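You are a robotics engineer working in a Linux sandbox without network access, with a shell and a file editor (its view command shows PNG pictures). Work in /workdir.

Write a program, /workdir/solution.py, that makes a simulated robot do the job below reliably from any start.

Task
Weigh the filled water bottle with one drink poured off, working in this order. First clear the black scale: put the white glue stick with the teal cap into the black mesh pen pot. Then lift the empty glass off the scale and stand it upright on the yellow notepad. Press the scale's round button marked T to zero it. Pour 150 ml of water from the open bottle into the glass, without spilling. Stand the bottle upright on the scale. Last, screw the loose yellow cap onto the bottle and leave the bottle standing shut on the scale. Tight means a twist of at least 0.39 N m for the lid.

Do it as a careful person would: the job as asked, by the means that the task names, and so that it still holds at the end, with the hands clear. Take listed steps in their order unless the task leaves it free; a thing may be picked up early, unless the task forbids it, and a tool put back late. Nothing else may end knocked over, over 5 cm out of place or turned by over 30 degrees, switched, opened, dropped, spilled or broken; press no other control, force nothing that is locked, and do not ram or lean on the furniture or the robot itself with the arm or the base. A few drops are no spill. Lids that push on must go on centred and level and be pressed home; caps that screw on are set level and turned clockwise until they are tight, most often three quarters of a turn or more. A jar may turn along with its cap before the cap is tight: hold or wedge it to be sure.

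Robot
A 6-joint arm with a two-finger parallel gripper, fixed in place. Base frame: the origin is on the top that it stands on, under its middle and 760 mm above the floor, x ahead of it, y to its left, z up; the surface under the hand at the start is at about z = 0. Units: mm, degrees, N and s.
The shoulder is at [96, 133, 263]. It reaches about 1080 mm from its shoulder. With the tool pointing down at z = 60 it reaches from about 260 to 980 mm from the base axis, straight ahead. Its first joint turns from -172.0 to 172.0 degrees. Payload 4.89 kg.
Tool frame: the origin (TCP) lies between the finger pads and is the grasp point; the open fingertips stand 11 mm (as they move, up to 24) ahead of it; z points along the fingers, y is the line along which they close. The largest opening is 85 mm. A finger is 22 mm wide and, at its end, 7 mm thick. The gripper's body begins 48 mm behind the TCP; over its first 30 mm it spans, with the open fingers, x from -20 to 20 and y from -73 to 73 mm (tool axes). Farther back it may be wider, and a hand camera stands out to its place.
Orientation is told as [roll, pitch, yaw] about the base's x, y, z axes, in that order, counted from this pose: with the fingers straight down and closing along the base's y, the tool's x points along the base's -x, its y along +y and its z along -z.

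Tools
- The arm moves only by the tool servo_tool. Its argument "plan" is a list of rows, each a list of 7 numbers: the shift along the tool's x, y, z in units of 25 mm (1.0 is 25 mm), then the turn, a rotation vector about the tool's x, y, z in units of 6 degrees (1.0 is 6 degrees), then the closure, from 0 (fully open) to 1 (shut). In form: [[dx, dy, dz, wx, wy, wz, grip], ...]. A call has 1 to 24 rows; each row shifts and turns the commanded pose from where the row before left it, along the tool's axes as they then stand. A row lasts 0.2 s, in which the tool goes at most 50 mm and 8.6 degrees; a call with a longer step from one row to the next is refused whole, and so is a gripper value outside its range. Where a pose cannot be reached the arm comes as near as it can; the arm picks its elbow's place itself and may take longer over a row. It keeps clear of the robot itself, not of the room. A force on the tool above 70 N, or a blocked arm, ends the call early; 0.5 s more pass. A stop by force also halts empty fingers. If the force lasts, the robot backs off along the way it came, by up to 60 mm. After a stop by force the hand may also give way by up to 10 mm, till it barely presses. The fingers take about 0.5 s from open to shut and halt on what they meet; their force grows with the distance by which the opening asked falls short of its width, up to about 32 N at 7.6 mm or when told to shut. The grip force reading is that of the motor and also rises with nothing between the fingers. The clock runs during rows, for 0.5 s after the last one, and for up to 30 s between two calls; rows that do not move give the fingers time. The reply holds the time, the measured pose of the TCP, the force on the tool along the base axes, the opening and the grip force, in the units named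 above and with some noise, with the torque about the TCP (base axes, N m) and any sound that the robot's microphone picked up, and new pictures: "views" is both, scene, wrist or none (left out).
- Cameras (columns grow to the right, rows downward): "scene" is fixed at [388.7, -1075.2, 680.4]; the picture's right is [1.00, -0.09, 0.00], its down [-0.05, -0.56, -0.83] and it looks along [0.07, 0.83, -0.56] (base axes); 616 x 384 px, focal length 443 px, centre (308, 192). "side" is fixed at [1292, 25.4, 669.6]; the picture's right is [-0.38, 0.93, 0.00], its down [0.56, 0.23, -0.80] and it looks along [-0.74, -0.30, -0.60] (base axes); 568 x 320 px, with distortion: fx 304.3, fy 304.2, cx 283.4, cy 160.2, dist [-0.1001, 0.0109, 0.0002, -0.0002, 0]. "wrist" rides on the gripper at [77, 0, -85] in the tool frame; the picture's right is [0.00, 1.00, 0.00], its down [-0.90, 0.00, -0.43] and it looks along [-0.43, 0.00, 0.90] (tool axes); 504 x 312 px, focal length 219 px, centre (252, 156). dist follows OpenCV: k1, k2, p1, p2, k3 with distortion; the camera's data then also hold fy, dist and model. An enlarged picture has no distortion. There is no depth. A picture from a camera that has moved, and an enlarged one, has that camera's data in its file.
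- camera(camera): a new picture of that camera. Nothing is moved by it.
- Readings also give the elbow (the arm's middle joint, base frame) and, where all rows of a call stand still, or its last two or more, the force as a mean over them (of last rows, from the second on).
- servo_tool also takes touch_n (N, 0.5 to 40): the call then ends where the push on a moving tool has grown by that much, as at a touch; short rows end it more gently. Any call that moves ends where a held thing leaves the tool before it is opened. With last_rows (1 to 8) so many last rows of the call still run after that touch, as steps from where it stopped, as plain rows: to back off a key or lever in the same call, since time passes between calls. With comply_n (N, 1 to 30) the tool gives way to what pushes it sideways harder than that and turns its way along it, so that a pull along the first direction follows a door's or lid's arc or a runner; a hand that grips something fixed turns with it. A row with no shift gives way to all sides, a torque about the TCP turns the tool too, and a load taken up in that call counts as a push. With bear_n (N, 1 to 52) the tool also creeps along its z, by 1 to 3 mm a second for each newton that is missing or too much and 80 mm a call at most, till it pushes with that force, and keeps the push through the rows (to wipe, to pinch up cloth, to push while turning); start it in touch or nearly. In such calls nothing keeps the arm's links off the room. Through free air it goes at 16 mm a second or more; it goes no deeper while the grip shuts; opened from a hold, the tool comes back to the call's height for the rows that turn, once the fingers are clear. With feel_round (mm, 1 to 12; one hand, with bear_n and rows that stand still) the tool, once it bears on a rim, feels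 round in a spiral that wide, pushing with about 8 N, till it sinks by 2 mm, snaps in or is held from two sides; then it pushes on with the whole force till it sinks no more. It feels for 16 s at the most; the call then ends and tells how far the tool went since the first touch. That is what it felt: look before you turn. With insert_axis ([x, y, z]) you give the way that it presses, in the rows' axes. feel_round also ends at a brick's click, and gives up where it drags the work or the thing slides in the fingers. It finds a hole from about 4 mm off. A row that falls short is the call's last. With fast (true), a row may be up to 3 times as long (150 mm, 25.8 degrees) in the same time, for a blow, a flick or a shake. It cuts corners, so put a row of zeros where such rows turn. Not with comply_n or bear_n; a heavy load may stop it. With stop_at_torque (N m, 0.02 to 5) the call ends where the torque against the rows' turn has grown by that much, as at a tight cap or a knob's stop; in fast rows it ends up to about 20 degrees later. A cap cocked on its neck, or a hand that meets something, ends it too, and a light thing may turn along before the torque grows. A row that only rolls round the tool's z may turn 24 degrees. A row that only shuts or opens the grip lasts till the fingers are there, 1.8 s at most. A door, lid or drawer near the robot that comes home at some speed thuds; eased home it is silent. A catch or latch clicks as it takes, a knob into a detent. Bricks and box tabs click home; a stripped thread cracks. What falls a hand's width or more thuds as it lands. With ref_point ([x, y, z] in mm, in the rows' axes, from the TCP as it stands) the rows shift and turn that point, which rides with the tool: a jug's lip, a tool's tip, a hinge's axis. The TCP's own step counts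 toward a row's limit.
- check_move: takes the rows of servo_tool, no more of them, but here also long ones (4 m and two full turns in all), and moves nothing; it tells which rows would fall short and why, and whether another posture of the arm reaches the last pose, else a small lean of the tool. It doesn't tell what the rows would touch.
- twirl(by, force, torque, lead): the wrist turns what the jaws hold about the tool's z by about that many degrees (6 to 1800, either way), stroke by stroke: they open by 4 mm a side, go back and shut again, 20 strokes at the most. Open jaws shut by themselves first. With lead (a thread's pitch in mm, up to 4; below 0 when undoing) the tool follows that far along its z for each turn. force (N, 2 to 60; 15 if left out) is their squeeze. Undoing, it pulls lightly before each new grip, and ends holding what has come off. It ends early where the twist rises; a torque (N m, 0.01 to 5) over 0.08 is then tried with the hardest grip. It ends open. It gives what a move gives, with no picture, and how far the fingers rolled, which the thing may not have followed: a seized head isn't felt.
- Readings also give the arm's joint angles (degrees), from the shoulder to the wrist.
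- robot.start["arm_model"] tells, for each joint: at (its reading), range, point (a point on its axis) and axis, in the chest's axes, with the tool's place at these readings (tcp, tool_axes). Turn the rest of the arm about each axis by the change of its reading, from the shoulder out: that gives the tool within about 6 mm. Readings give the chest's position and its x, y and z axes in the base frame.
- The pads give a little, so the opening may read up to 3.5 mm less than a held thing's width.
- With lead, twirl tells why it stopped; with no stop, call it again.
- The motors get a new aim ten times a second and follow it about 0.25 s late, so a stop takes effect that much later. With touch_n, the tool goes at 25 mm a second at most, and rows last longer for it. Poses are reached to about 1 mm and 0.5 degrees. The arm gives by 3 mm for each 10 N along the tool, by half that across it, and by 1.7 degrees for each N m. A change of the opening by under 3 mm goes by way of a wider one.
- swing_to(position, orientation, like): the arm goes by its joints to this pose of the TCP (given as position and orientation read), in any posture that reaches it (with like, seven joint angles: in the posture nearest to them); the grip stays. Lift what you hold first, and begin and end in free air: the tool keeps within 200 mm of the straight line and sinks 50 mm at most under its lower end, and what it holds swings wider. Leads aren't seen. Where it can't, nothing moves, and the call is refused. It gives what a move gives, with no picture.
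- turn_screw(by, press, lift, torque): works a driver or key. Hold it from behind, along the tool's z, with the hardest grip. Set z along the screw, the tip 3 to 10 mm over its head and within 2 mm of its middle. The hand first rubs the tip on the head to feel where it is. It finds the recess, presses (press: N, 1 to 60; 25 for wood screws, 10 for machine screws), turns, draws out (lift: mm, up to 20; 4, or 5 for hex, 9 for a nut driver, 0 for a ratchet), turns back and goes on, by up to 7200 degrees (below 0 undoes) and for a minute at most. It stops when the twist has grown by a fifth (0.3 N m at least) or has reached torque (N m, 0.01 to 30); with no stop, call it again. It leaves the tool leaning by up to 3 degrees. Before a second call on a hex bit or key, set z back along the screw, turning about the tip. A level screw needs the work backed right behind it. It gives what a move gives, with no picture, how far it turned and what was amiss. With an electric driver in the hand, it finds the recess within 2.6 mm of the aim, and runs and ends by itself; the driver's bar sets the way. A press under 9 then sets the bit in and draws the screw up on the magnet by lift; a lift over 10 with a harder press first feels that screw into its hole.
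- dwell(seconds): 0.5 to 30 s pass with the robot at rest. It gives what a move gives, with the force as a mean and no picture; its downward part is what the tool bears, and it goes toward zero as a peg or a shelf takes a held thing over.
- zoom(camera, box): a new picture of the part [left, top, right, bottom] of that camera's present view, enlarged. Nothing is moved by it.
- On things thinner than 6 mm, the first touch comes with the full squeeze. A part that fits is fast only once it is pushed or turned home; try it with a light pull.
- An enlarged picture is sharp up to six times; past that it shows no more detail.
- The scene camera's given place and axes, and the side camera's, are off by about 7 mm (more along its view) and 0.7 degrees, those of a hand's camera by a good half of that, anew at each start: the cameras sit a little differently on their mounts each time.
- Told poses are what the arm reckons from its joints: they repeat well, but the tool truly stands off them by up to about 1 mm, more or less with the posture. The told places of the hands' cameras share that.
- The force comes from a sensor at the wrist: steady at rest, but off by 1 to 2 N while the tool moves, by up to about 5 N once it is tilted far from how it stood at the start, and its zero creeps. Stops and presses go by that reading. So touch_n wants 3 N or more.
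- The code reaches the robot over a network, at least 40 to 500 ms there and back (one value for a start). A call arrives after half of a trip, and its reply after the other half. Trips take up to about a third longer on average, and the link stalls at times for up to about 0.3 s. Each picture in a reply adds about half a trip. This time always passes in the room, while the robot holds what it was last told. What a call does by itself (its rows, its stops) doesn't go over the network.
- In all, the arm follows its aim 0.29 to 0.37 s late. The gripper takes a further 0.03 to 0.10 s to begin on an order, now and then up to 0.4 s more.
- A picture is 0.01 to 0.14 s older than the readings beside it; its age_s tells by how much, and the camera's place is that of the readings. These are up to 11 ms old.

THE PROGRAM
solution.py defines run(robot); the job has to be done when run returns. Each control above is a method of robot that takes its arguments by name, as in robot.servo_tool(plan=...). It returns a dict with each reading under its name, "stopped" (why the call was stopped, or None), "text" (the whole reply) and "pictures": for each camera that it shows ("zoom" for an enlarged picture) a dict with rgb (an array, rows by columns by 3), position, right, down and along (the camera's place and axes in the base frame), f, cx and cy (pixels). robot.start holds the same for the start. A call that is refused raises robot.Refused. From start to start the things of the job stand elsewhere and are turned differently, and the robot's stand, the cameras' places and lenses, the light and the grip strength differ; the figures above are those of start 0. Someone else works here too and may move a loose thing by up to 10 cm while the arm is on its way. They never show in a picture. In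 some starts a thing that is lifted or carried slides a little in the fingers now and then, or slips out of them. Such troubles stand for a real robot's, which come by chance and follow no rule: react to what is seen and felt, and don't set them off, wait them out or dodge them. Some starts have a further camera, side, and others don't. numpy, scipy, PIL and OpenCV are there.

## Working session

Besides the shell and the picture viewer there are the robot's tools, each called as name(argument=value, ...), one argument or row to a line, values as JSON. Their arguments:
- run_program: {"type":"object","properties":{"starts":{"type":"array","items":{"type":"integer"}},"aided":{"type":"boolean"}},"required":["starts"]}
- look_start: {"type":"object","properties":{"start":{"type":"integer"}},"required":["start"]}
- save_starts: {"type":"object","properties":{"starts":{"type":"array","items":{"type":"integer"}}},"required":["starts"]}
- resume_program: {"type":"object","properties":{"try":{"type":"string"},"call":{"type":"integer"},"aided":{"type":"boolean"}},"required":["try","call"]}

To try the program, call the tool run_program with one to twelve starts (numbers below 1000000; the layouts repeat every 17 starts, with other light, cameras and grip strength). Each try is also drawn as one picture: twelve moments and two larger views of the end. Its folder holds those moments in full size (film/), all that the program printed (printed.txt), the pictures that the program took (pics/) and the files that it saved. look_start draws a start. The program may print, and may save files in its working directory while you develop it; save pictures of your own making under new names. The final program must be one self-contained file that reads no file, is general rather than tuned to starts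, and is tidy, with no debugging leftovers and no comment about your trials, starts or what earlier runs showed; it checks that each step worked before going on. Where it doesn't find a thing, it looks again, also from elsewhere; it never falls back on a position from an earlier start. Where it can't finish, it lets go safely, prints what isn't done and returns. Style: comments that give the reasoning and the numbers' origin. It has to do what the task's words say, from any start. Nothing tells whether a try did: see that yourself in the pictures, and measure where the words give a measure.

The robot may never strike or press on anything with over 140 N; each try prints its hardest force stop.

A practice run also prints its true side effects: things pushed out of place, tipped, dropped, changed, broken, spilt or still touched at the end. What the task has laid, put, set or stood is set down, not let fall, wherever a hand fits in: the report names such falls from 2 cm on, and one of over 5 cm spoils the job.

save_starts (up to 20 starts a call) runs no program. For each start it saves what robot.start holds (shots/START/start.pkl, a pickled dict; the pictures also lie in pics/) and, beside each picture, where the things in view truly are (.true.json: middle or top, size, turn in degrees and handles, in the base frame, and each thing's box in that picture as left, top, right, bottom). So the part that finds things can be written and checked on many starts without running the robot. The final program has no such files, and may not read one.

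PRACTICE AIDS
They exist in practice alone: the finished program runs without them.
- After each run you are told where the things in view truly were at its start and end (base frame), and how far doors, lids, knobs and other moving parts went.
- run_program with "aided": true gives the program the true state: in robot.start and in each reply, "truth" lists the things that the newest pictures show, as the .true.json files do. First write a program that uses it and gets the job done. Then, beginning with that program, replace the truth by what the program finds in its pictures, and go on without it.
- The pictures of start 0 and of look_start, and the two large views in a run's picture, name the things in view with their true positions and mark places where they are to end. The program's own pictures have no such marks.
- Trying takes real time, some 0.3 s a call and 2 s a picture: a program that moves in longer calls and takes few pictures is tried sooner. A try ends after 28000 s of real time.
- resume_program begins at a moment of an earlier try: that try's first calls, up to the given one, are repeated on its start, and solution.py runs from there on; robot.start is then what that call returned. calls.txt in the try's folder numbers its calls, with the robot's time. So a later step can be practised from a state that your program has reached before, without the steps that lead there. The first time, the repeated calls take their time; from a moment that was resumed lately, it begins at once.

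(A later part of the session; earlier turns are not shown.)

```bash
cd /workdir/dev; cat src/30_arm.py src/50_porter.py
```

```text
# --------------------------------------------------------------------------
# Moving the arm
# --------------------------------------------------------------------------

OPEN = 85.5  # the opening that a closure of 0 stands for


class Dropped(Trouble):
    """The thing in the fingers has left them."""


class Arm:
    """The robot's controls in terms of poses and paths in the base frame."""

    def __init__(self, robot):
        self.robot = robot
        self.reading = robot.start
        self.grip = max(0.0, 1 - self.width / OPEN)  # the closure last asked for
        self.holding = False

    @property
    def pose(self):
        spin = Rotation.from_euler("xyz", self.reading["orientation"], degrees=True)
        return np.array(self.reading["position"], float), spin.as_matrix() @ FINGERS_DOWN

    @property
    def joints(self):
        return np.delete(self.reading["joint angles"], 2)  # the third entry is a dummy

    @property
    def flipped(self):
        return self.joints[4] < 0

    @property
    def width(self):
        return self.reading["width"]

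    def call(self, control, **arguments):
        try:
            self.reading = {**self.reading, **getattr(self.robot, control)(**arguments)}
        except self.robot.Refused as reason:
            raise Trouble(f"the robot refused {control}: {reason}") from None
        stopped = self.reading["stopped"]
        empty = self.width < max(OPEN * (1 - self.grip) + 1.2, 8)  # closed as far as was asked
        if self.holding and (empty or "held thing left" in (stopped or "")):
            self.holding = False
            raise Dropped("what was held has left the fingers")
        if "out of reach" in self.reading["text"]:
            raise Trouble("the arm cannot get where it was sent")
        return stopped

    def rows(self, poses):
        """servo_tool rows that lead from the present pose through the given ones."""
        plan, (position, axes) = [], self.pose
        for next_position, next_axes in zip(*poses):
            spin = Rotation.from_matrix(axes.T @ next_axes).as_rotvec(degrees=True)
            plan.append([*(axes.T @ (next_position - position) / 25), *(spin / 6), self.grip])
            position, axes = next_position, next_axes
        return np.array(plan).tolist()

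    def follow(self, path, speed=200.0, spin=36.0, **options):
        """Run along a path at up to `speed` mm/s and `spin` degrees/s; returns why it stopped.

        Each call eases in and out, so that carried things do not swing or slosh.
        """
        positions, axes = path
        turns = Rotation.from_matrix(axes[:-1].transpose(0, 2, 1) @ axes[1:]).as_rotvec()
        cost = np.maximum(np.linalg.norm(np.diff(positions, axis=0), axis=1) / speed,
                          np.degrees(np.linalg.norm(turns, axis=1)) / spin) / 0.2 + 1e-6
        rows_needed = np.concatenate([[0], np.cumsum(cost)])
        calls = math.ceil(rows_needed[-1] / 20)
        length = rows_needed[-1] / calls
        count = math.ceil(length) + 3
        pace = np.minimum(np.minimum(np.arange(count), np.arange(count)[::-1]) + 1, 4)
        for part in range(calls):
            marks = (part + np.cumsum(pace) / pace.sum()) * length
            where = np.interp(marks, rows_needed, np.arange(len(positions)))
            index = np.minimum(where.astype(int), len(turns) - 1)
            share = (where - index)[:, None]
            stopped = self.call("servo_tool", plan=self.rows((
                positions[index] + share * (positions[index + 1] - positions[index]),
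                axes[index] @ Rotation.from_rotvec(share * turns[index]).as_matrix())), **options)
            if stopped:
                return stopped
        return None

    def move(self, pose, **options):
        return self.follow(straight(self.pose, pose), **options)

    def set_opening(self, opening):
        self.grip = float(np.clip(1 - opening / OPEN, 0, 1))
        self.call("servo_tool", plan=[[0, 0, 0, 0, 0, 0, self.grip]])
        return self.width

    def force(self):
        self.call("dwell", seconds=0.5)
        return np.array(self.reading["mean force"])

    def nudge(self, shift, spin, rest=0):
        """Shift and turn the commanded pose, which under load is not the measured one."""
        axes = self.pose[1]
        row = [*(axes.T @ shift / 50), *(axes.T @ spin / 12), self.grip]
        return self.call("servo_tool", plan=[row] * 2 + [[0] * 6 + [self.grip]] * rest)

    def swing(self, pose, joints):
        angles = Rotation.from_matrix(pose[1] @ FINGERS_DOWN).as_euler("xyz", degrees=True)
        return self.call("swing_to", position=pose[0].tolist(), orientation=angles.tolist(),
                         like=np.insert(joints, 2, 0.0).tolist())


# --------------------------------------------------------------------------
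# Getting about, taking things up and setting them down
# --------------------------------------------------------------------------

# Joint sets between which the wrist is flipped: high over the desk, with the hand level.
TURN_OVER = {False: np.array([-60.0, -5, 100, 0, 25, 0]),
             True: np.array([-60.0, -5, 100, 0, -25, 0])}
# How far before the grasp the last look is taken: the fingertips are then just clear of the thing.
LAST_LOOK = {"stick": 40.0, "glass": 35.0, "bottle": 55.0, "cap": 35.0}


def short_of_end(path, margin):
    """A path that ends in a straight line, without its last `margin` mm."""
    far = np.linalg.norm(path[0] - path[0][-1], axis=1)
    last = int(np.argmax(far <= margin))
    end = path[0][-1] + (path[0][last - 1] - path[0][-1]) * margin / far[last - 1]
    return chain((path[0][:last], path[1][:last]), ([end], [path[1][-1]]))


class Porter:
    """Moves the hand through the room, looking before each stop and feeling for each touch."""

    def __init__(self, robot):
        self.arm, self.room = Arm(robot), Room()
        self.eye = Eye(self.arm, self.room)
        self.wanted = list(SHAPES)      # the things that the job has to keep track of
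        self.errand = self.hold = None  # what is being carried, and how
        self.visits = []                # the planned stops that are still to come
        self.origin = None              # the key of the visit at which the load was taken up

    @property
    def load(self):
        return self.errand.load(self.hold) if self.arm.holding else ()

    # ---- getting about ----

    def drive(self, path, **options):
        """Go straight to the start of a path and along it."""
        stopped = self.arm.follow(chain(straight(self.arm.pose, pose_of(path, 0)), path), **options)
        if stopped:
            raise Trouble(f"the arm was stopped: {stopped}")

    def travel(self, pose, flipped=False):
        """Go to a pose by a clear route, with or without a load."""
        arm = self.arm
        if flipped != arm.flipped:
            here, there = (arm_frames(TURN_OVER[f]) for f in (arm.flipped, flipped))
            self.travel((here["tcp"][0], here["axes"][0]), arm.flipped)
            arm.swing((there["tcp"][0], there["axes"][0]), TURN_OVER[flipped])
        hand = (flipped, arm.width, self.load, (self.errand.name,) if arm.holding else ())
        gap, path = best_route(self.room, arm.pose, pose, *hand)
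        # From a place that is already tight, any route will do that gets no tighter.
        if path is None or gap < min(0, self.room.clearance(arm.pose, *hand)[0] - 2):
            raise Trouble("there is no clear route for the arm")
        self.drive(path, speed=150 if arm.holding else 220, spin=25 if arm.holding else 38)

    def feel_down(self, pose, beyond=8.0, touch=3.5):
        """Go down to `pose` until something is touched; returns how far above it that was.

        The arm stops a third of a second late, so the last 8 mm are taken slowly.
        """
        arm = self.arm
        for height, speed in ((8, 20), (-beyond, 8)):
            if arm.move(shifted(pose, height * UP), speed=speed, touch_n=touch):
                return arm.pose[0][2] - pose[0][2]
        return -math.inf

    # ---- looking round ----

    def views_along(self, row):
        views = []
        for pose in row:
            self.travel(pose)
            views.append(self.eye.shoot())
        return views

    def look_round(self):
        """Find all wanted things afresh. The first time also learns the camera and the clutter."""
        eye, room = self.eye, self.room
        self.arm.set_opening(OPEN)
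        fresh = room.clutter is None
        rows = [self.views_along(row)
                for row in DESK_ROWS[:1] + (OUTWARD_ROWS if fresh else []) + DESK_ROWS[1:]]
        if eye.wood is None:
            eye.calibrate(rows[0])
        rows = [[eye.prepared(view) for view in row] for row in rows]
        if fresh:
            eye.find_all(rows[0] + rows[-1], LANDMARKS)
            eye.level(rows[0], rows[-1])
        elif "stick" in self.wanted and eye.stick_in_pot(rows[0] + rows[-1]):
            self.wanted.remove("stick")
        missing = eye.find_all(rows[0] + rows[-1], self.wanted)
        for view in rows[0] + rows[-1]:
            view.maps.clear()  # they take much memory
        if missing:
            views = [eye.prepared(view) for row in OTHER_ROWS for view in self.views_along(row)]
            missing = eye.find_all(views, missing)
        if missing:
            raise Lost(f"not to be found: {', '.join(missing)}")
        if fresh:
            places = np.linspace(at_height(room.feet["cap"], 0), room.feet["scale"], 8)[:4]
            room.spares = places[~room.within("pad", np.add(PAD_SIZE, 70), places[:, :2])]
            room.clutter = cKDTree(clutter_points(
                [[eye.prepared(view) for view in row] for row in rows], room))

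    def moved(self, name):
        """Look at a thing from here and note its place; returns how far that changed."""
        room = self.room
        foot, tilt = room.feet[name], room.tilts[name]
        # The glass in the hand hides little, the other loads all that lies behind them.
        self.eye.check(name, self.load if self.arm.holding and self.errand.name != "glass" else ())
        return apart(foot, room.feet[name]) if room.tilts[name] == tilt else math.inf

    # ---- errands ----

    def aimed(self, index, key):
        """The visit known by `key` of the errand's stage, aimed at where its target was seen."""
        ways = self.errand.stages[index].ways(self.room, self.hold, np.ravel(key)[0])
        return next(visit for visit in ways if visit.key == key)

    def plan(self, name, index):
        """Plan the rest of the errand in hand, or a whole one that suits how the thing rests."""
        arm, room = self.arm, self.room
        if arm.holding:
            plans = [plan_errand(room, self.errand, [self.hold], index, arm.pose)]
        else:
            plans = (plan_errand(room, errand, errand.holds)
                     for errand in ERRANDS[name][room.tilts[name] != 0])
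        plan = next(filter(None, plans), None)
        if plan is None:
            raise Trouble(f"there is no clear way to handle the {name}")
        self.errand, self.hold, self.visits = plan

    def arrive(self, name, index, look=True):
        """Go to where a stage begins and look at its target; returns the visit to be made."""
        for _ in range(4):
            if index == 0 or not self.visits:
                self.plan(name, index)
            stage = self.errand.stages[index]
            if index == 0:
                self.arm.set_opening(stage.opening)
            self.travel(pose_of(self.visits[0].inward, 0), self.hold.flipped)
            if not look or self.moved(stage.target) < 12:
                return self.aimed(index, self.visits.pop(0).key)
            self.visits = []  # it has been moved, so another side may now be the clear one
        raise Lost(f"the {stage.target} does not stay where it is seen")

    def grasp(self, name):
        arm, visit = self.arm, self.arrive(name, 0)
        self.drive(short_of_end(visit.inward, LAST_LOOK[name]), speed=100)
        if self.moved(name) > 8:
            raise Lost(f"the {name} was moved while the hand came near")
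        visit = self.aimed(0, visit.key)
        grasp = pose_of(visit.inward, -1)
        arm.move(pose_of(short_of_end(visit.inward, LAST_LOOK[name] - 3), -1), speed=25)
        if arm.move(grasp, speed=25, touch_n=5):
            if math.dist(arm.pose[0], grasp[0]) > 14:
                raise Trouble(f"the fingers met something on their way to the {name}")
            arm.move(backed_off(arm.pose, 4), speed=25)  # it lies on something, a little higher
            visit = visit._replace(outward=shifted(visit.outward, arm.pose[0] - grasp[0]))
        if abs(arm.set_opening(0) - self.errand.width) > 5:
            raise Trouble(f"the fingers did not close on the {name}")
        if name in ("stick", "cap"):  # about 14 N; the full squeeze would fling them if they slid
            arm.set_opening(arm.width - 2.5)
        arm.holding, self.origin = True, visit.key
        self.room.upset.discard(name)
        self.drive(visit.outward, speed=50, spin=25)

    def take(self, name):
        """Take a thing so that it can go to its place. That may need several grasps."""
        room = self.room
        for _ in range(5):
            self.grasp(name)
            if self.visits[0].rest is None:
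                return
            visit = self.arrive(name, 1, look=False)
            self.set_down(visit)
            room.upset.add(name)
            room.feet[name], room.turns[name], room.tilts[name] = visit.rest
        raise Trouble(f"the {name} does not come to lie so that it can be taken")

    def let_go(self, opening):
        self.arm.holding = False
        self.arm.set_opening(opening)

    def set_down(self, visit, slack=22.0, beyond=8.0):
        """Lower the load until it rests, let go and leave. It may hang `slack` mm lower by now."""
        name, stage = self.errand.name, self.errand.stages[-1]
        above = short_of_end(visit.inward, slack + 8)
        self.drive(above, speed=80, spin=25)
        height = self.feel_down(pose_of(visit.inward, -1), beyond)
        if not -beyond < height < slack:
            self.drive(straight(self.arm.pose, pose_of(above, -1)))
            raise Trouble(f"the {name} did not come to rest on the {stage.target}")
        self.let_go(stage.opening)
        self.drive(shifted(visit.outward, max(height, 0) * UP), speed=60)

    def free_hand(self):
        """After trouble: put any load back where it came from, open the fingers and back off."""
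        arm, room = self.arm, self.room
        if self.errand is None:
            return
        name = self.errand.name
        if arm.holding:
            if name == "bottle" and room.feet[name][1] < room.feet["scale"][1]:
                room.feet[name] = room.feet[name] + (0, 15, 0)  # in from the desk's edge
            with contextlib.suppress(Dropped):
                lift = self.aimed(0, self.origin).outward
                self.travel(pose_of(lift, -1), arm.flipped)
                self.feel_down(pose_of(lift, 0), beyond=25)
        if name in FALLEN and name in self.wanted:  # it is now somewhere under the hand
            room.upset.add(name)
            room.feet[name], room.turns[name] = at_height(arm.pose[0], 0), None
        self.let_go(self.errand.stages[0].opening)
        path = straight(arm.pose, backed_off(arm.pose, 90))
        gaps = room.clearance(path, arm.flipped, arm.width, (), (name,))
        if gaps.min() > min(0, gaps[0] - 2):
            arm.follow(path, speed=60)
        self.errand = None
```

```bash
cd /workdir/dev; cat src/60_job.py src/46_eye.py
```

```text
# --------------------------------------------------------------------------
# The job
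# --------------------------------------------------------------------------

ATTEMPTS = 10
DRY_TILT = 68.0  # no water runs yet
FIRM_DEPTH = 82.0  # held nearer to its top, the bottle has its sloping shoulder between the pads
PRESSING = 15.5  # the opening at which both fingertips stand well within the cap's top
# The scale's top holds the bottle with 7 N mm for each newton on it, and the arm stops at 70 N.
PRESS, TWIST = 64.0, 0.41  # the twist is the task's 0.39 N m and a margin for the sensor's noise


class Job(Porter):
    """The steps. Each can be begun again after trouble, and checks its own result."""

    def stow_stick(self):
        if "stick" in self.wanted:
            self.take("stick")
            self.set_down(self.arrive("stick", 1))
            if not self.eye.stick_in_pot([self.eye.prepared(self.eye.shoot())]):
                raise Lost("the stick is not to be seen in the pot")
            self.wanted.remove("stick")
        del self.room.feet["stick"]

    def move_glass(self):
        room = self.room
        self.take("glass")
        self.set_down(self.arrive("glass", 1))
        room.feet["glass"], room.tilts["glass"] = at_height(room.feet["pad"], PAD_HEIGHT), 0
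        if self.moved("glass") > 15:
            raise Trouble("the glass does not stand in the middle of the pad")

    def zero_scale(self):
        visit = self.arrive("scale", 0)
        self.drive(short_of_end(visit.inward, 8), speed=100)
        # The button's travel is 2 mm and it clicks at about 3 N; the rest is the arm's give.
        self.arm.move(shifted(pose_of(visit.inward, -1), -7 * UP), speed=8, touch_n=6)
        clicked = "click" in self.arm.reading["text"]
        self.drive(straight(self.arm.pose, pose_of(visit.outward, -1)), speed=80)
        if not clicked:
            raise Trouble("the scale's button did not click")

    def check_hold(self, least_depth=FIRM_DEPTH):
        """Allow for the bottle having slid or swung in the fingers."""
        if self.arm.width > 56:
            seen = self.eye.bottle_in_hand(self.hold)
        else:  # the pads are on its tapering top, where the opening tells the depth
            seen = self.hold._replace(depth=np.interp(self.arm.width, (25, 56), (21, 64)))
        if abs(seen.depth - self.hold.depth) > 5 or abs(seen.lean - self.hold.lean) > 3.5:
            self.hold, self.visits = seen, []
        if seen.depth < least_depth:
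            raise Trouble("the bottle has slid down and has to be taken anew")

    def tip_out(self, key, aim):
        """Tip the bottle over the glass to `aim` degrees, let it run out, and right it again."""
        arm, azimuth, toward = self.arm, key[0], sum(key)

        def tilt():
            axis = arm.pose[1] @ hold_axes(self.hold, 0).T @ UP
            return math.degrees(math.atan2(axis @ heading(toward), axis[2]))

        def tip(end, spin):
            self.drive(pour_path(self.room.feet["glass"], toward, hold_axes(self.hold, azimuth),
                                 self.hold.depth * UP, tilt_range(max(tilt(), 0), end)),
                       speed=80, spin=spin)

        self.check_hold()
        try:
            tip(DRY_TILT - 5, 20)
            self.check_hold()
            tip(DRY_TILT, 20)
            tip(aim - 1, 3)
            # The arm misses by up to half a degree, so the last degree is crept up on.
            for _ in range(4):
                arm.call("dwell", seconds=1)
                if tilt() > aim - 0.1:
                    break
                tip(0.3 * tilt() + 0.7 * aim, 2)
            arm.call("dwell", seconds=8)
        finally:
            tip(0, 20)
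        self.drive(self.aimed(1, key).outward, speed=80)

    def pour(self):
        """The tilt decides how much stays in the bottle, so pouring anew does little harm.

        A bottle that sits askew in the fingers gives too little; it is then tipped farther.
        """
        self.take("bottle")
        self.check_hold()
        key, aim = self.arrive("bottle", 1).key, POUR_TILT
        for _ in range(4):
            self.tip_out(key, aim)
            short = DRINK - DRIBBLE - self.eye.water_in_glass(self.load)
            if short < 0:
                return
            aim = min(aim + short / FLOW, STEEPEST_POUR)
        raise Trouble("there is too little water in the glass")

    def stand_bottle(self):
        feet = self.room.feet
        if not self.arm.holding:
            if apart(feet["bottle"], self.room.on_scale(PAN, 0)) < 30:
                return
            self.take("bottle")
            self.visits = []
        key = self.arrive("bottle", 2, look=False).key  # it hides the scale from the camera
        self.check_hold(least_depth=0)
        self.set_down(self.aimed(2, key), beyond=20)
        feet["bottle"] = self.room.on_scale(PAN, SCALE_HEIGHT)
        if self.moved("bottle") > 30:
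            raise Trouble("the bottle does not stand in the middle of the scale")

    def screw_cap(self):
        """Set the cap on the neck and run it down the thread, bearing on it lightly."""
        arm = self.arm
        self.take("cap")
        visit = self.arrive("cap", 1)
        seat = pose_of(visit.inward, -1)

        def spin(sense):  # 288 degrees
            for _ in range(3):
                arm.call("servo_tool", plan=[[0, 0, 0, 0, 0, sense, 1]] * 16, bear_n=10)

        self.drive(short_of_end(visit.inward, 20), speed=60)
        height = self.feel_down(seat)
        arm.set_opening(0)
        if height > 3:  # on the neck's rim, not over it
            arm.call("servo_tool", plan=[[0, 0, 0, 0, 0, 0, 1]] * 5, bear_n=10, feel_round=4)
        spin(1)
        if not -7 < arm.pose[0][2] - seat[0][2] < 2:  # the thread takes it down by 3 mm
            spin(-1)
            self.drive(straight(arm.pose, pose_of(visit.outward, -1)), speed=60)
            raise Trouble("the cap did not go down over the neck")
        self.let_go(52)
        feet = self.room.feet
        feet["bottle"] = at_height(arm.pose[0], feet["bottle"][2])
        feet["cap"] = feet["bottle"] + (CAP_TOP - CAP_HEIGHT) * UP
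        self.drive(straight(arm.pose, shifted(arm.pose, 50 * UP)), speed=60)

    def bear_down(self, zero, touched):
        """Press with PRESS, neither leaning nor pushing to the side, which would rock the bottle.

        Returns False if the fingertips begin to slide off: in place, they give by only 1 mm.
        """
        arm = self.arm
        felt = arm.force() - zero
        for _ in range(12):
            if touched[2] - arm.pose[0][2] > 3:
                return False
            lean = np.degrees(np.cross(arm.pose[1][:, 2], -UP))
            if (abs(felt[2] - PRESS) < 1.5 and math.hypot(felt[0], felt[1]) < 1.8
                    and np.linalg.norm(lean) < 0.5):
                break
            # Arm, fingers and bottle together give by about 0.5 mm for each newton.
            arm.nudge(np.clip(0.42 * (felt - PRESS * UP), (-2, -2, -7), (2, 2, 7)), lean, rest=3)
            felt = arm.reading["mean force"] - zero
        return True

    def press_and_turn(self, top):
        """One go at turning the cap by its top; returns whether the twist was read twice."""
        arm = self.arm
        arm.move(shifted(top, 12 * UP), speed=40)
        zero, twist_zero = arm.force(), arm.reading["moment"][2]
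        on_top, touched, enough = abs(self.feel_down(top)) < 4, arm.pose[0], 0
        for _ in range(10):
            if not on_top or enough == 2 or not self.bear_down(zero, touched):
                break
            arm.nudge(0 * UP, -6 * UP)
            enough += arm.reading["moment"][2] - twist_zero >= TWIST
        # The first lift mostly takes back the arm's give, and ends as the load falls away.
        for _ in range(2):
            arm.move(shifted(arm.pose, 35 * UP), speed=40)
        return enough == 2

    def tighten_cap(self):
        """With one hand, only the scale's friction can hold the bottle against the twist.

        So the fingertips press on the cap's top and turn it. Each go begins with a look, since the
        bottle wanders, and the last look shows that it still stands with the cap on.
        """
        arm, room, tight = self.arm, self.room, False

        def top(azimuth):
            return (room.feet["cap"] + (CAP_HEIGHT + fingertip(PRESSING)) * UP,
                    tool_axes(bearing(room.feet["cap"] - SHOULDER) + azimuth, 0))

        for azimuth in (90, 0) * 4:
            self.travel(shifted(top(azimuth), 30 * UP))
            arm.set_opening(PRESSING)
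            self.moved("cap")
            if not room.cap_on_bottle():
                raise Lost("the cap is not on the bottle")
            room.feet["bottle"] = at_height(room.feet["cap"], room.feet["bottle"][2])
            if tight:
                self.drive(straight(arm.pose, shifted(arm.pose, 100 * UP)), speed=100)
                return
            tight = self.press_and_turn(top(azimuth))
        raise Trouble("the cap did not reach its twist")

    def close_bottle(self):
        if not self.room.cap_on_bottle():
            self.screw_cap()
        self.errand = None
        self.tighten_cap()

    def attempt(self, step):
        """Do a step; after trouble free the hand, look round and begin it again."""
        for attempt in range(ATTEMPTS):
            try:
                if attempt:
                    self.free_hand()
                if attempt or self.room.clutter is None:
                    self.look_round()
                step()
                return True
            except Trouble as trouble:
                print("Trouble:", trouble)
        return False


def run(robot):
    job = Job(robot)
    steps = [("the glue stick into the pen pot", job.stow_stick),
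             ("the glass onto the notepad", job.move_glass),
             ("zeroing the scale", job.zero_scale),
             ("pouring 150 ml", job.pour),
             ("the bottle onto the scale", job.stand_bottle),
             ("screwing the cap tight", job.close_bottle)]
    while steps and job.attempt(steps[0][1]):
        del steps[0]
    if steps:
        try:
            job.free_hand()
        except Trouble as trouble:
            print("Trouble:", trouble)
        print("Not done:", "; ".join(words for words, _ in steps))
    else:
        print("All done.")
# --------------------------------------------------------------------------
# Looking
# --------------------------------------------------------------------------

class Lost(Trouble):
    """A thing is not to be seen where it was, nor near there."""


Sighting = namedtuple("Sighting", "foot turn tilt belief")


def row_of_views(first, last, count, azimuth, lean=0):
    """Tool poses side by side, given by the camera's (x, y), with the hand above all things."""
    axes = tool_axes(azimuth, lean)
    return [(at_height(place, 510) - axes @ [77, 0, -85], axes)
            for place in np.linspace(first, last, count)]


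# The desk's free strip lies to the robot's right. It is seen from both sides, since a tall thing
# hides a small one. Two more rows look outward, for tall things such as a lamp.
OUTWARD_ROWS = [row_of_views((525, -164), (565, -276), 3, 20, 50),
                row_of_views((602, -351), (700, -420), 3, 55, 50)]
DESK_ROWS = [row_of_views((740, -420), (290, -420), 7, 90),
             row_of_views((390, -200), (720, -170), 4, -90)]
OTHER_ROWS = [row_of_views((670, -150), (600, -430), 3, 0),
              row_of_views((160, -500), (440, -120), 4, -20)]
DESK = ((50, 1150), (-560, 200))  # the part of it that the arm could reach, as x and y ranges
LANDMARKS = ("scale", "pad", "pot")  # large and plain enough to be found with a tilted camera
NUDGE = 115.0  # things may be moved by up to 100 mm while the arm is on its way


class Eye:
    """Takes pictures and keeps the room up to date from them."""

    def __init__(self, arm, room):
        self.arm, self.room, self.wood = arm, room, None
        told, (position, axes) = arm.reading["pictures"]["wrist"], arm.pose
        camera = np.transpose([told["right"], told["down"], told["along"]])
        self.mount = (axes.T @ (told["position"] - position),
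                      Rotation.from_matrix(axes.T @ camera).as_matrix())

    # ---- pictures ----

    def shoot(self, box=None):
        if box is None:
            self.arm.call("camera", camera="wrist")
        else:
            self.arm.call("zoom", camera="wrist", box=box)
        return View(self.arm.reading["pictures"]["wrist" if box is None else "zoom"], self.arm.pose)

    def prepared(self, view, load=()):
        view.wood = self.wood
        view.mount(self.mount)
        view.hide(finger_parts(self.arm.width))
        if len(load):
            view.hide([np.vstack([ball[:3] + 0.8 * ball[3] * CUBE for ball in load])])
        return view

    def enlarged(self, view, point, half, load=()):
        """Views for a close look: the given one, and if it gains anything an enlargement."""
        size = np.array(view.free.shape[::-1])
        reach = size / size[1] * max(half * view.f / np.linalg.norm(point - view.position), 30)
        if reach[1] > 0.4 * size[1]:
            return [view]
        middle = np.clip(view.project(point), reach + 1, size - reach - 1)
        return [view, self.prepared(self.shoot([*map(float, middle - reach),
                                                *map(float, middle + reach)]), load)]

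    # ---- the camera's true seat ----

    def calibrate(self, views):
        """Find the wood's colour, and the camera's place from where it sees the open fingers.

        The told place is off by several mm, but the glass leaves the fingers 3 mm a side.
        In the mean of several views the fingers stay sharp and the room melts away.
        """
        colours = np.vstack([view.colours[:150:2, ::2].reshape(-1, 3) for view in views])
        self.wood = np.median(colours[colours[:, 1] > np.percentile(colours[:, 1], 90) - 0.2], 0)
        mean = View({"rgb": np.mean([view.rgb for view in views], axis=0), "f": views[0].f,
                     "cx": views[0].middle[0] + 0.5, "cy": views[0].middle[1] + 0.5},
                    (np.zeros(3), np.eye(3)))
        mean.mount(self.mount)

        def poses(points):  # a shift in the camera's axes, and a roll about its line of sight
            roll = np.outer(points[:, 3], mean.axes[:, 2])
            return points[:, :3] @ mean.axes.T, Rotation.from_rotvec(roll, degrees=True).as_matrix()

        point, belief = FINGERS.best_pose([mean], poses, ((-14, 14), (-14, 14), (-20, 20), (0, 0)),
                                          (1.5, 1.5, 2, 0.8))
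        if belief >= 1:
            (shift,), (spin,) = poses(point[None])
            self.mount = spin.T @ (self.mount[0] - shift), spin.T @ self.mount[1]

    def level(self, one_side, other_side):
        """Take out the camera's tilt, which shifts things opposite ways in opposite views."""
        for _ in range(3):
            pairs = [[self.find(name, views, self.room.feet[name], 9)
                      for views in (one_side, other_side)]
                     for name in LANDMARKS if name in self.room.feet]
            misses = [a.foot - b.foot for a, b in pairs if min(a.belief, b.belief) > 0.8]
            if not misses:
                return
            view = one_side[0]
            right, down, _ = view.axes.T @ np.median(misses, axis=0) / 2 / view.tool[0][2]
            # Turning about the TCP leaves the fingers where they were seen.
            spin = Rotation.from_rotvec(self.mount[1] @ [down, -right, 0]).as_matrix()
            self.mount = spin @ self.mount[0], spin @ self.mount[1]
            for view in one_side + other_side:
                view.mount(self.mount)

    # ---- finding things ----

    def find_tilted(self, name, tilt, views, ranges):
        """The best Sighting of a thing with a given tilt, within x and y ranges."""
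        def poses(points):
            feet = np.c_[points[:, :2], self.room.ground(name, points[:, :2], tilt)]
            axes = Rotation.from_euler("z", points[:, 2], degrees=True).as_matrix()
            if tilt == 90:
                radius, length = SIZES[name]
                axes = axes @ turn([0, 1, 0], 90 - (GLASS_TAPER if name == "glass" else 0))
                feet += radius * UP - length / 2 * axes[:, :, 2]
            return feet, axes

        shape = FALLEN[name][tilt] if tilt else SHAPES[name]
        if tilt == 90 or shape.turns:
            # From close by a thing's ends may look alike, so a known bearing is only refined.
            known = self.room.turns.get(name)
            bearings = (0, shape.turns or 360) if known is None else (known - 70, known + 70)
            steps = (5, 5, 15) if tilt else (6 * shape.grain, 6 * shape.grain, 10)
        else:
            bearings, steps = (0, 0), (3, 3, 0)
        point, belief = shape.best_pose(views, poses, (*ranges, bearings), steps)
        foot = at_height(point, self.room.ground(name, point[None, :2], tilt)[0])
        return Sighting(foot, point[2] if steps[2] else None, tilt, belief)

    def find(self, name, views, around=None, reach=NUDGE):
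        """The best Sighting of a thing near a place, or anywhere on the desk."""
        ranges = DESK if around is None else [(c - reach, c + reach) for c in around[:2]]
        # A lying glass is too faint to be told from all else on the desk, but it does not roll far.
        may_lie = name in self.room.upset and (name != "glass" or around is not None)
        tilts = [0, *FALLEN.get(name, ())] if may_lie else [0]
        return max((self.find_tilted(name, tilt, views, ranges) for tilt in tilts),
                   key=lambda seen: seen.belief)

    def note(self, name, seen):
        room = self.room
        room.feet[name], room.turns[name], room.tilts[name] = seen.foot, seen.turn, seen.tilt

    def find_all(self, views, names):
        """Look for each thing where it is expected, then everywhere; returns those not found."""
        missing = []
        for name in names:
            expected = self.room.feet.get(name)
            if expected is None and name in ("stick", "glass"):
                expected = self.room.feet.get("scale")
            seen = self.find(name, views, expected, 150)
            if seen.belief < 1 and expected is not None:
                seen = self.find(name, views)
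            if seen.belief < 1:
                missing.append(name)
            else:
                self.note(name, seen)
        return missing

    def check(self, name, load=()):
        """Look closely at one thing from where the hand is, and note it; returns the views."""
        wide, before = self.prepared(self.shoot(), load), self.room.feet[name]
        height, half = SHAPES[name].focus
        # Where a thing was seen before, less evidence will do than anywhere else. That keeps
        # a faint one from losing to a look-alike, such as the desk's edge.
        guesses = [(self.find(name, [wide], before, reach), least)
                   for reach, least in ((6, 0.85), (NUDGE, 1.0))]
        for guess, least in sorted(guesses, key=lambda pair: -pair[0].belief / pair[1]):
            middle = guess.foot + (middle_height(name, guess.tilt) if guess.tilt else height) * UP
            views = self.enlarged(wide, middle, half, load)
            seen = self.find(name, views, guess.foot, 6)
            if seen.belief >= least:
                self.note(name, seen)
                return views
        raise Lost(f"the {name} is not where it was")

    def stick_in_pot(self, views):
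        """Whether most views show teal at one point inside the pot, however the stick leans."""
        inside = self.room.feet["pot"] + [[
            point for height in range(15, 90, 10) for radius in (0, 12, 20, 27)
            for point in circle(height, radius, range(0, 360, 20))]]
        teal, seen = sum(sample(view.likeness("teal"), view.project(inside)) for view in views)[0].T
        return np.sort(teal / (seen + 0.25))[-3] > 0.4

    def water_in_glass(self, load):
        """Millilitres in the glass, from how far the water lies under the rim."""
        close, foot = self.check("glass", load)[-1:], self.room.feet["glass"]

        def upright(shifts):
            return foot + shifts, np.tile(np.eye(3), (len(shifts), 1, 1))

        (x, y, _), _ = RIM.best_pose(close, upright, ((-2, 2), (-2, 2), (0, 0)), (1, 1, 0))
        # Lower than 30 mm the glass's floor shows, which would pass for water.
        level, belief = WATER.best_pose(close, lambda levels: upright((x, y, 0) + levels * UP),
                                        [(30, GLASS_HEIGHT - 15)], [1])
        if belief < 1:
            raise Lost("no water is to be seen in the glass")
        return (level[0] - GLASS_FLOOR) * GLASS_BORE

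    def bottle_in_hand(self, hold):
        """The hold as it is now: the bottle may have slid down or swung between the pads.

        Its yellow collar is right before the camera, so the band's width tells its distance.
        Glare may wash out one end, so the wider half counts; the fingers keep it centred.
        """
        view = self.prepared(self.shoot())
        tcp, axes = view.tool
        yellow = cv2.erode(np.uint8(view.likeness("yellow")[..., 0] > 0.5), np.ones((5, 1)))
        yellow = cv2.morphologyEx(yellow, cv2.MORPH_CLOSE, np.ones((1, 41)))  # bridges glints
        left, top, width, height, _ = cv2.connectedComponentsWithStats(yellow)[2][1:].T
        # The band's lower edge, from the mouth; its grazed ends do not look yellow.
        edge = np.array(circle(COLLAR_HEIGHT - 2 - BOTTLE_HEIGHT, 14.9, range(0, 360, 10)))
        depths = np.arange(50, 105, 0.5)
        best = (6.0, hold)  # pixels by which the band's end and lower edge may miss
        for lean in hold.lean + np.arange(-20, 20, 0.5):
            places = view.project(tcp + (edge + depths[:, None, None] * UP)
                                  @ tool_axes(0, lean, True) @ axes.T)
            first, (last, lowest) = places[..., :1].min(axis=1), places.max(axis=1).T[..., None]
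            misses = np.hypot(np.maximum(first - left + 0.5, left + width - 0.5 - last),
                              top + height + 1.5 - lowest)
            misses = np.where(width > 0.6 * (last - first), misses, 99).min(axis=1, initial=99)
            if misses.min() < best[0]:
                best = misses.min(), hold._replace(depth=depths[misses.argmin()], lean=lean)
        return best[1]
```

```bash
cd /workdir/dev; cat ed.py; cat hooks.py; cat inj.py; cat cfg_.py; cat x9.py; cat x8.py; ls ../runs | tail -30; ls ../runs/033_start211
```

```text
def sub(f,a,b,n=1):
    f='/workdir/dev/'+f; s=open(f).read(); assert s.count(a)>=1,(f,a); assert n==0 or s.count(a)==n,(f,a,s.count(a)); open(f,'w').write(s.replace(a,b))
def between(f,a,b,new):
    f='/workdir/dev/'+f; s=open(f).read(); i=s.index(a); j=s.index(b,i) if b else len(s); open(f,'w').write(s[:i]+new+s[j:])


# ======================= development hooks (not part of the final program) =======================
import pickle as _pickle, sys as _sys, time as _time, traceback as _tb
_logf = open('log.txt', 'w')
TRUTH, SHOTS, _count, _JOB = {}, [], [0], [None]
_NAMES = dict(stick='glue stick', pot='empty pen pot', glass='tumbler', pad='small notepad', bottle='water bottle', cap='lid', scale='kitchen scale')
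def NOTE(*a):
    print('#', *[np.round(x, 1).tolist() if isinstance(x, np.ndarray) else round(x, 2) if isinstance(x, float) else x for x in a], file=_logf, flush=True)
def _truth(r):
    job = _JOB[0]
    for t in r.get('truth') or []:
        old = TRUTH.get(t['name'])
        held = job is not None and job.arm.holding and _NAMES.get(job.errand.name) == t['name']
        if held:
            if r.get('pictures') and 'zoom' not in r['pictures']: NOTE('  held', t['name'], job.arm.pose[1].T @ (np.array(t['centre']) - job.arm.pose[0]), 'tilt', t.get('tilt'))
        elif old and 'centre' in t and (np.abs(np.array(old['centre']) - t['centre']).max() > 2.5 or abs(old.get('tilt', 0) - t.get('tilt', 0)) > 2):
            NOTE('  moved', t['name'], old['centre'], '->', t['centre'], 'tilt', t.get('tilt'), 'yaw', t.get('yaw'))
        TRUTH[t['name']] = t
_SKIP = ('time_s','position','orientation','ft_force','moment','width','grip_force','joint angles','elbow','chest position','chest axes','mean force',"joints allow a turn about the tool's z of", 'hardest press of base, trunk or arm so far', 'stops so far')
def _log(control, args, r):
    _count[0] += 1
    if control in ('camera', 'zoom'):
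        pic = dict(r['pictures'].get('zoom') or r['pictures'][args['camera']]); pic['rgb'] = None
        f, names = _sys._getframe(), []
        while f: names.append(f.f_code.co_name); f = f.f_back
        tag = '.'.join(n for n in names[::-1] if n not in ('<module>', 'run', '_run', 'attempt', 'shoot', 'call', '_log', 'moved', 'w', '<listcomp>', 'main') and (hasattr(Job, n) or hasattr(Eye, n) or n.startswith('dev')))
        _truth(r)
        job = _JOB[0]
        SHOTS.append(dict(call=_count[0], pic=pic, pose=job.arm.pose, exact=True, width=job.arm.width, tag=tag, cam=args['camera'], zoom=control == 'zoom', truth=dict(TRUTH), seen=[t['name'] for t in r.get('truth') or []], mount=job.eye.mount, wood=job.eye.wood, hold=job.hold and tuple(job.hold), holding=job.arm.holding, errand=job.errand and job.errand.name, feet=dict(job.room.feet), turns=dict(job.room.turns), tilts=dict(job.room.tilts)))
        print(_count[0], 'picture', control, tag, file=_logf, flush=True)
        return
    extra = [l[:170] for l in r['text'].split('\n') if l.split(':')[0] not in _SKIP]
    j = lambda v: ','.join('%g' % x for x in v) if v is not None else ''
    print(_count[0], r.get('time_s'), {'servo_tool': 'sv', 'dwell': 'dw'}.get(control, control), ' '.join('%s=%s' % kv for kv in args.items() if kv[0] not in ('plan', 'position', 'orientation', 'like', 'ref_point', 'insert_axis')), len(args.get('plan', [])) or '', 'p', j(r.get('position')), 'o', j(r.get('orientation')), 'F', j(r.get('mean force', r.get('ft_force'))), 'M', j(r.get('moment')), 'w', r.get('width'), r.get('grip_force'), *(['|'] + extra if extra else []), file=_logf, flush=True)
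    _truth(r)
class _Spy:
    def __init__(self, robot): self.robot, self.start, self.Refused = robot, robot.start, robot.Refused
    def __getattr__(self, control):
        def w(**args):
            r = getattr(self.robot, control)(**args)
            _log(control, args, r)
            return r
        return w
def _true_foot(name):
    t = TRUTH.get(_NAMES[name])
    if name == 'scale' and 'kitchen scale pan' in TRUTH: return np.array(TRUTH['kitchen scale pan']['top']) - [0, 18, 18]
    if not t: return None
    foot = at_height(t['centre'], t['foot_top_z'][0])
    return foot - 10.5 * heading(t['yaw'] + 90) if name == 'pad' else foot
def _after(owner, name, report):
    inner = owner[name] if isinstance(owner, dict) else getattr(owner, name)
    def w(*a, **k):
        out = inner(*a, **k); report(out, *a, **k); return out
    owner.__setitem__(name, w) if isinstance(owner, dict) else setattr(owner, name, w)
def _noted(out, eye, name, seen):
    true = _true_foot(name)
    NOTE('saw', name, seen.foot, 'belief', float(seen.belief), *(['tilt', seen.tilt, 'turn', seen.turn] if seen.tilt else []), *([] if true is None else ['err', seen.foot - true]))
_after(Eye, 'note', _noted)
_after(Eye, 'find', lambda out, eye, name, views, around=None, reach=0: out.belief < 1 and NOTE('weak', name, len(views), out.foot, float(out.belief)))
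_after(Eye, 'bottle_in_hand', lambda out, *a: NOTE('in hand', float(out.depth), float(out.lean)))
_after(Eye, 'water_in_glass', lambda out, *a: NOTE('water', float(out)))
_after(Eye, 'stick_in_pot', lambda out, *a: NOTE('teal', out))
_after(Eye, 'level', lambda out, eye, *a: NOTE('mount', eye.mount[0], Rotation.from_matrix(eye.mount[1]).as_euler('xyz', degrees=True)))
_after(Porter, 'feel_down', lambda out, *a, **k: NOTE('touch', float(out)))
_after(globals(), 'plan_errand', lambda out, room, errand, *a: NOTE('plan', errand.name, *([tuple(out[1])[:7], [v.key for v in out[2]], out[2][-1].rest] if out else ['none'])))
_after(globals(), 'clutter_points', lambda out, *a: (NOTE('clutter', len(out)), np.save('clutter.npy', out)))
def _attempt(self, step, inner=Job.attempt):
    NOTE('STEP', step.__name__, 'cpu', _time.process_time(), 'MB', __import__('resource').getrusage(0).ru_maxrss // 1024); return inner(self, step)
Job.attempt = _attempt
def _trouble(self, *a): Exception.__init__(self, *a); NOTE('TROUBLE', type(self).__name__, *a)
Trouble.__init__ = _trouble
def _free(self, inner=Porter.free_hand):
    inner(self)
    self.arm.robot.camera(camera='scene')
Porter.free_hand = _free
def _init(self, robot, inner=Job.__init__):
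    _JOB[0] = None; inner(self, robot); _JOB[0] = self
Job.__init__ = _init
def dev_end(spy):
    spy.dwell(seconds=3)
    ref = spy.camera(camera='scene')['pictures']['scene']
    d = _JOB[0].room.on_scale(DISPLAY, 18) - ref['position']; z = d @ ref['along']
    c = np.array([ref['cx'] + ref['f'] * (d @ ref['right']) / z, ref['cy'] + ref['f'] * (d @ ref['down']) / z])
    c = np.clip(c, (41, 26), np.array(ref['rgb'].shape[1::-1]) - (41, 26))
    spy.zoom(camera='scene', box=[float(v) for v in (c[0] - 40, c[1] - 25, c[0] + 40, c[1] + 25)])
    NOTE('END', {k: (TRUTH[v].get('centre'), TRUTH[v].get('tilt')) for k, v in _NAMES.items() if v in TRUTH})
_run = run
def run(robot):
    spy = _Spy(robot); _truth(robot.start)
    try:
        _run(spy)
        dev_end(spy)
    except Exception:
        NOTE('CRASH', _tb.format_exc()); raise
    finally:
        _pickle.dump(SHOTS, open('shots.pkl', 'wb'))
# injected drops, for practising the recoveries
import random as _random
_PLAN, _rng = {}, _random.Random()
def _travel(self, pose, flipped=False, inner=Porter.travel):
    arm = self.arm
    if not _PLAN:
        _rng.seed(round(self.eye.mount[0][0] * 1e6) + round(float(arm.robot.start['pictures']['scene']['position'][0]) * 100) + _SEED)
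        _PLAN.update(_DROPS)
    if arm.holding and _PLAN.get(self.errand.name, 0) > 0 and self.errand in (STICK, GLASS, CAP):
        name = self.errand.name; _PLAN[name] -= 1
        gap, path = best_route(self.room, arm.pose, pose, flipped, arm.width, self.load, (name,))
        k = int(len(path[0]) * _rng.uniform(0.3, 0.95))
        self.drive((path[0][:k], path[1][:k]), speed=150, spin=25)
        if name != 'glass':
            arm.move((arm.pose[0], turn(heading(_rng.uniform(0, 360)), _rng.uniform(5, 20)) @ arm.pose[1]))
        else:
            for _ in range(40):
                to = (arm.pose[0] - 25 * UP, turn(heading(_rng.uniform(0, 360)), _rng.uniform(35, 50)) @ arm.pose[1])
                if self.room.clearance(straight(arm.pose, to), False, 85, self.load, (name,)).min() > 10:
                    arm.move(to); break
        NOTE('INJECT', name, arm.pose[0])
        arm.robot.servo_tool(plan=[[0, 0, 0, 0, 0, 0, max(0, 1 - (arm.width + 14) / 85.5)]])
        arm.robot.dwell(seconds=1)
        arm.set_opening(0) if name == 'glass' else arm.robot.servo_tool(plan=[[0, 0, 0, 0, 0, 0, arm.grip]]); arm.force()
    inner(self, pose, flipped)
Porter.travel = _travel
_SEED, _DROPS = 2, dict(glass=1, stick=1)
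_att = Job.attempt
Job.attempt = lambda self, step: step.__name__ in ('stow_stick', 'move_glass') and _att(self, step)
ATTEMPTS = 3
# lays the glass on its side at a random place, for practising the recovery
import random as _random
_LAID, _rng = [], _random.Random()
def _travel8(self, pose, flipped=False, inner=Porter.travel):
    arm, room = self.arm, self.room
    if arm.holding and self.errand is GLASS and not _LAID:
        _LAID.append(1)
        _rng.seed(round(float(arm.robot.start['pictures']['scene']['position'][0]) * 100) + 1)
        for _ in range(1500):
            foot = np.array([_rng.uniform(380, 950), _rng.uniform(-400, -200), 0]); az = _rng.uniform(-180, 180)
            if room.within('scale', np.add(SCALE_SIZE, 110), foot[None, :2])[0]: continue
            up = grasp_at(foot + (GLASS_HEIGHT + 35) * UP, self.hold, az)
            T = turn(heading(az + 90), _rng.choice((-58, 58)))
            to = (foot + 35 * UP + T @ (up[0] - foot - 35 * UP), T @ up[1])
            to = shifted(to, (room.ground('stick', foot[None, :2], 0)[0] + 3) * UP)
            above = shifted(up, 30 * UP); path = through(above, shifted(to, 30 * UP), to)
            out = straight(to, shifted(to, 90 * UP))
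            if min(room.clearance(p, False, 85, self.load, ('glass',)).min() for p in (path, out)) > 15 and best_route(room, arm.pose, above, False, 85, self.load, ('glass',))[0] > 15:
                inner(self, above); self.drive(path, speed=80, spin=25)
                NOTE('INJECT', foot, az)
                arm.robot.servo_tool(plan=[[0, 0, 0, 0, 0, 0, 0]]); arm.robot.dwell(seconds=1.5)
                arm.holding = False; arm.grip = 0; self.drive(out, speed=80); arm.holding = True
                arm.set_opening(0)
    inner(self, pose, flipped)
Porter.travel = _travel8
def _stop(self): raise SystemExit
def _quit(self):
    NOTE('QUIT'); raise Trouble('quit')
_att = Job.attempt
Job.attempt = lambda self, step: step.__name__ in ('stow_stick', 'move_glass') and _att(self, step)
028_start10
029_start10
030_start0
030_start112
030_start15
030_start16
030_start2
031_start0
031_start1
031_start11
031_start3
031_start5
031_start8
032_start0
032_start1
032_start15
032_start3
032_start5
032_start8
033_start204
033_start205
033_start206
033_start207
033_start208
033_start209
033_start210
033_start211
034_start207
034_start209
034_start211
calls.txt
film
film.png
pics
printed.txt
solution.py
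```

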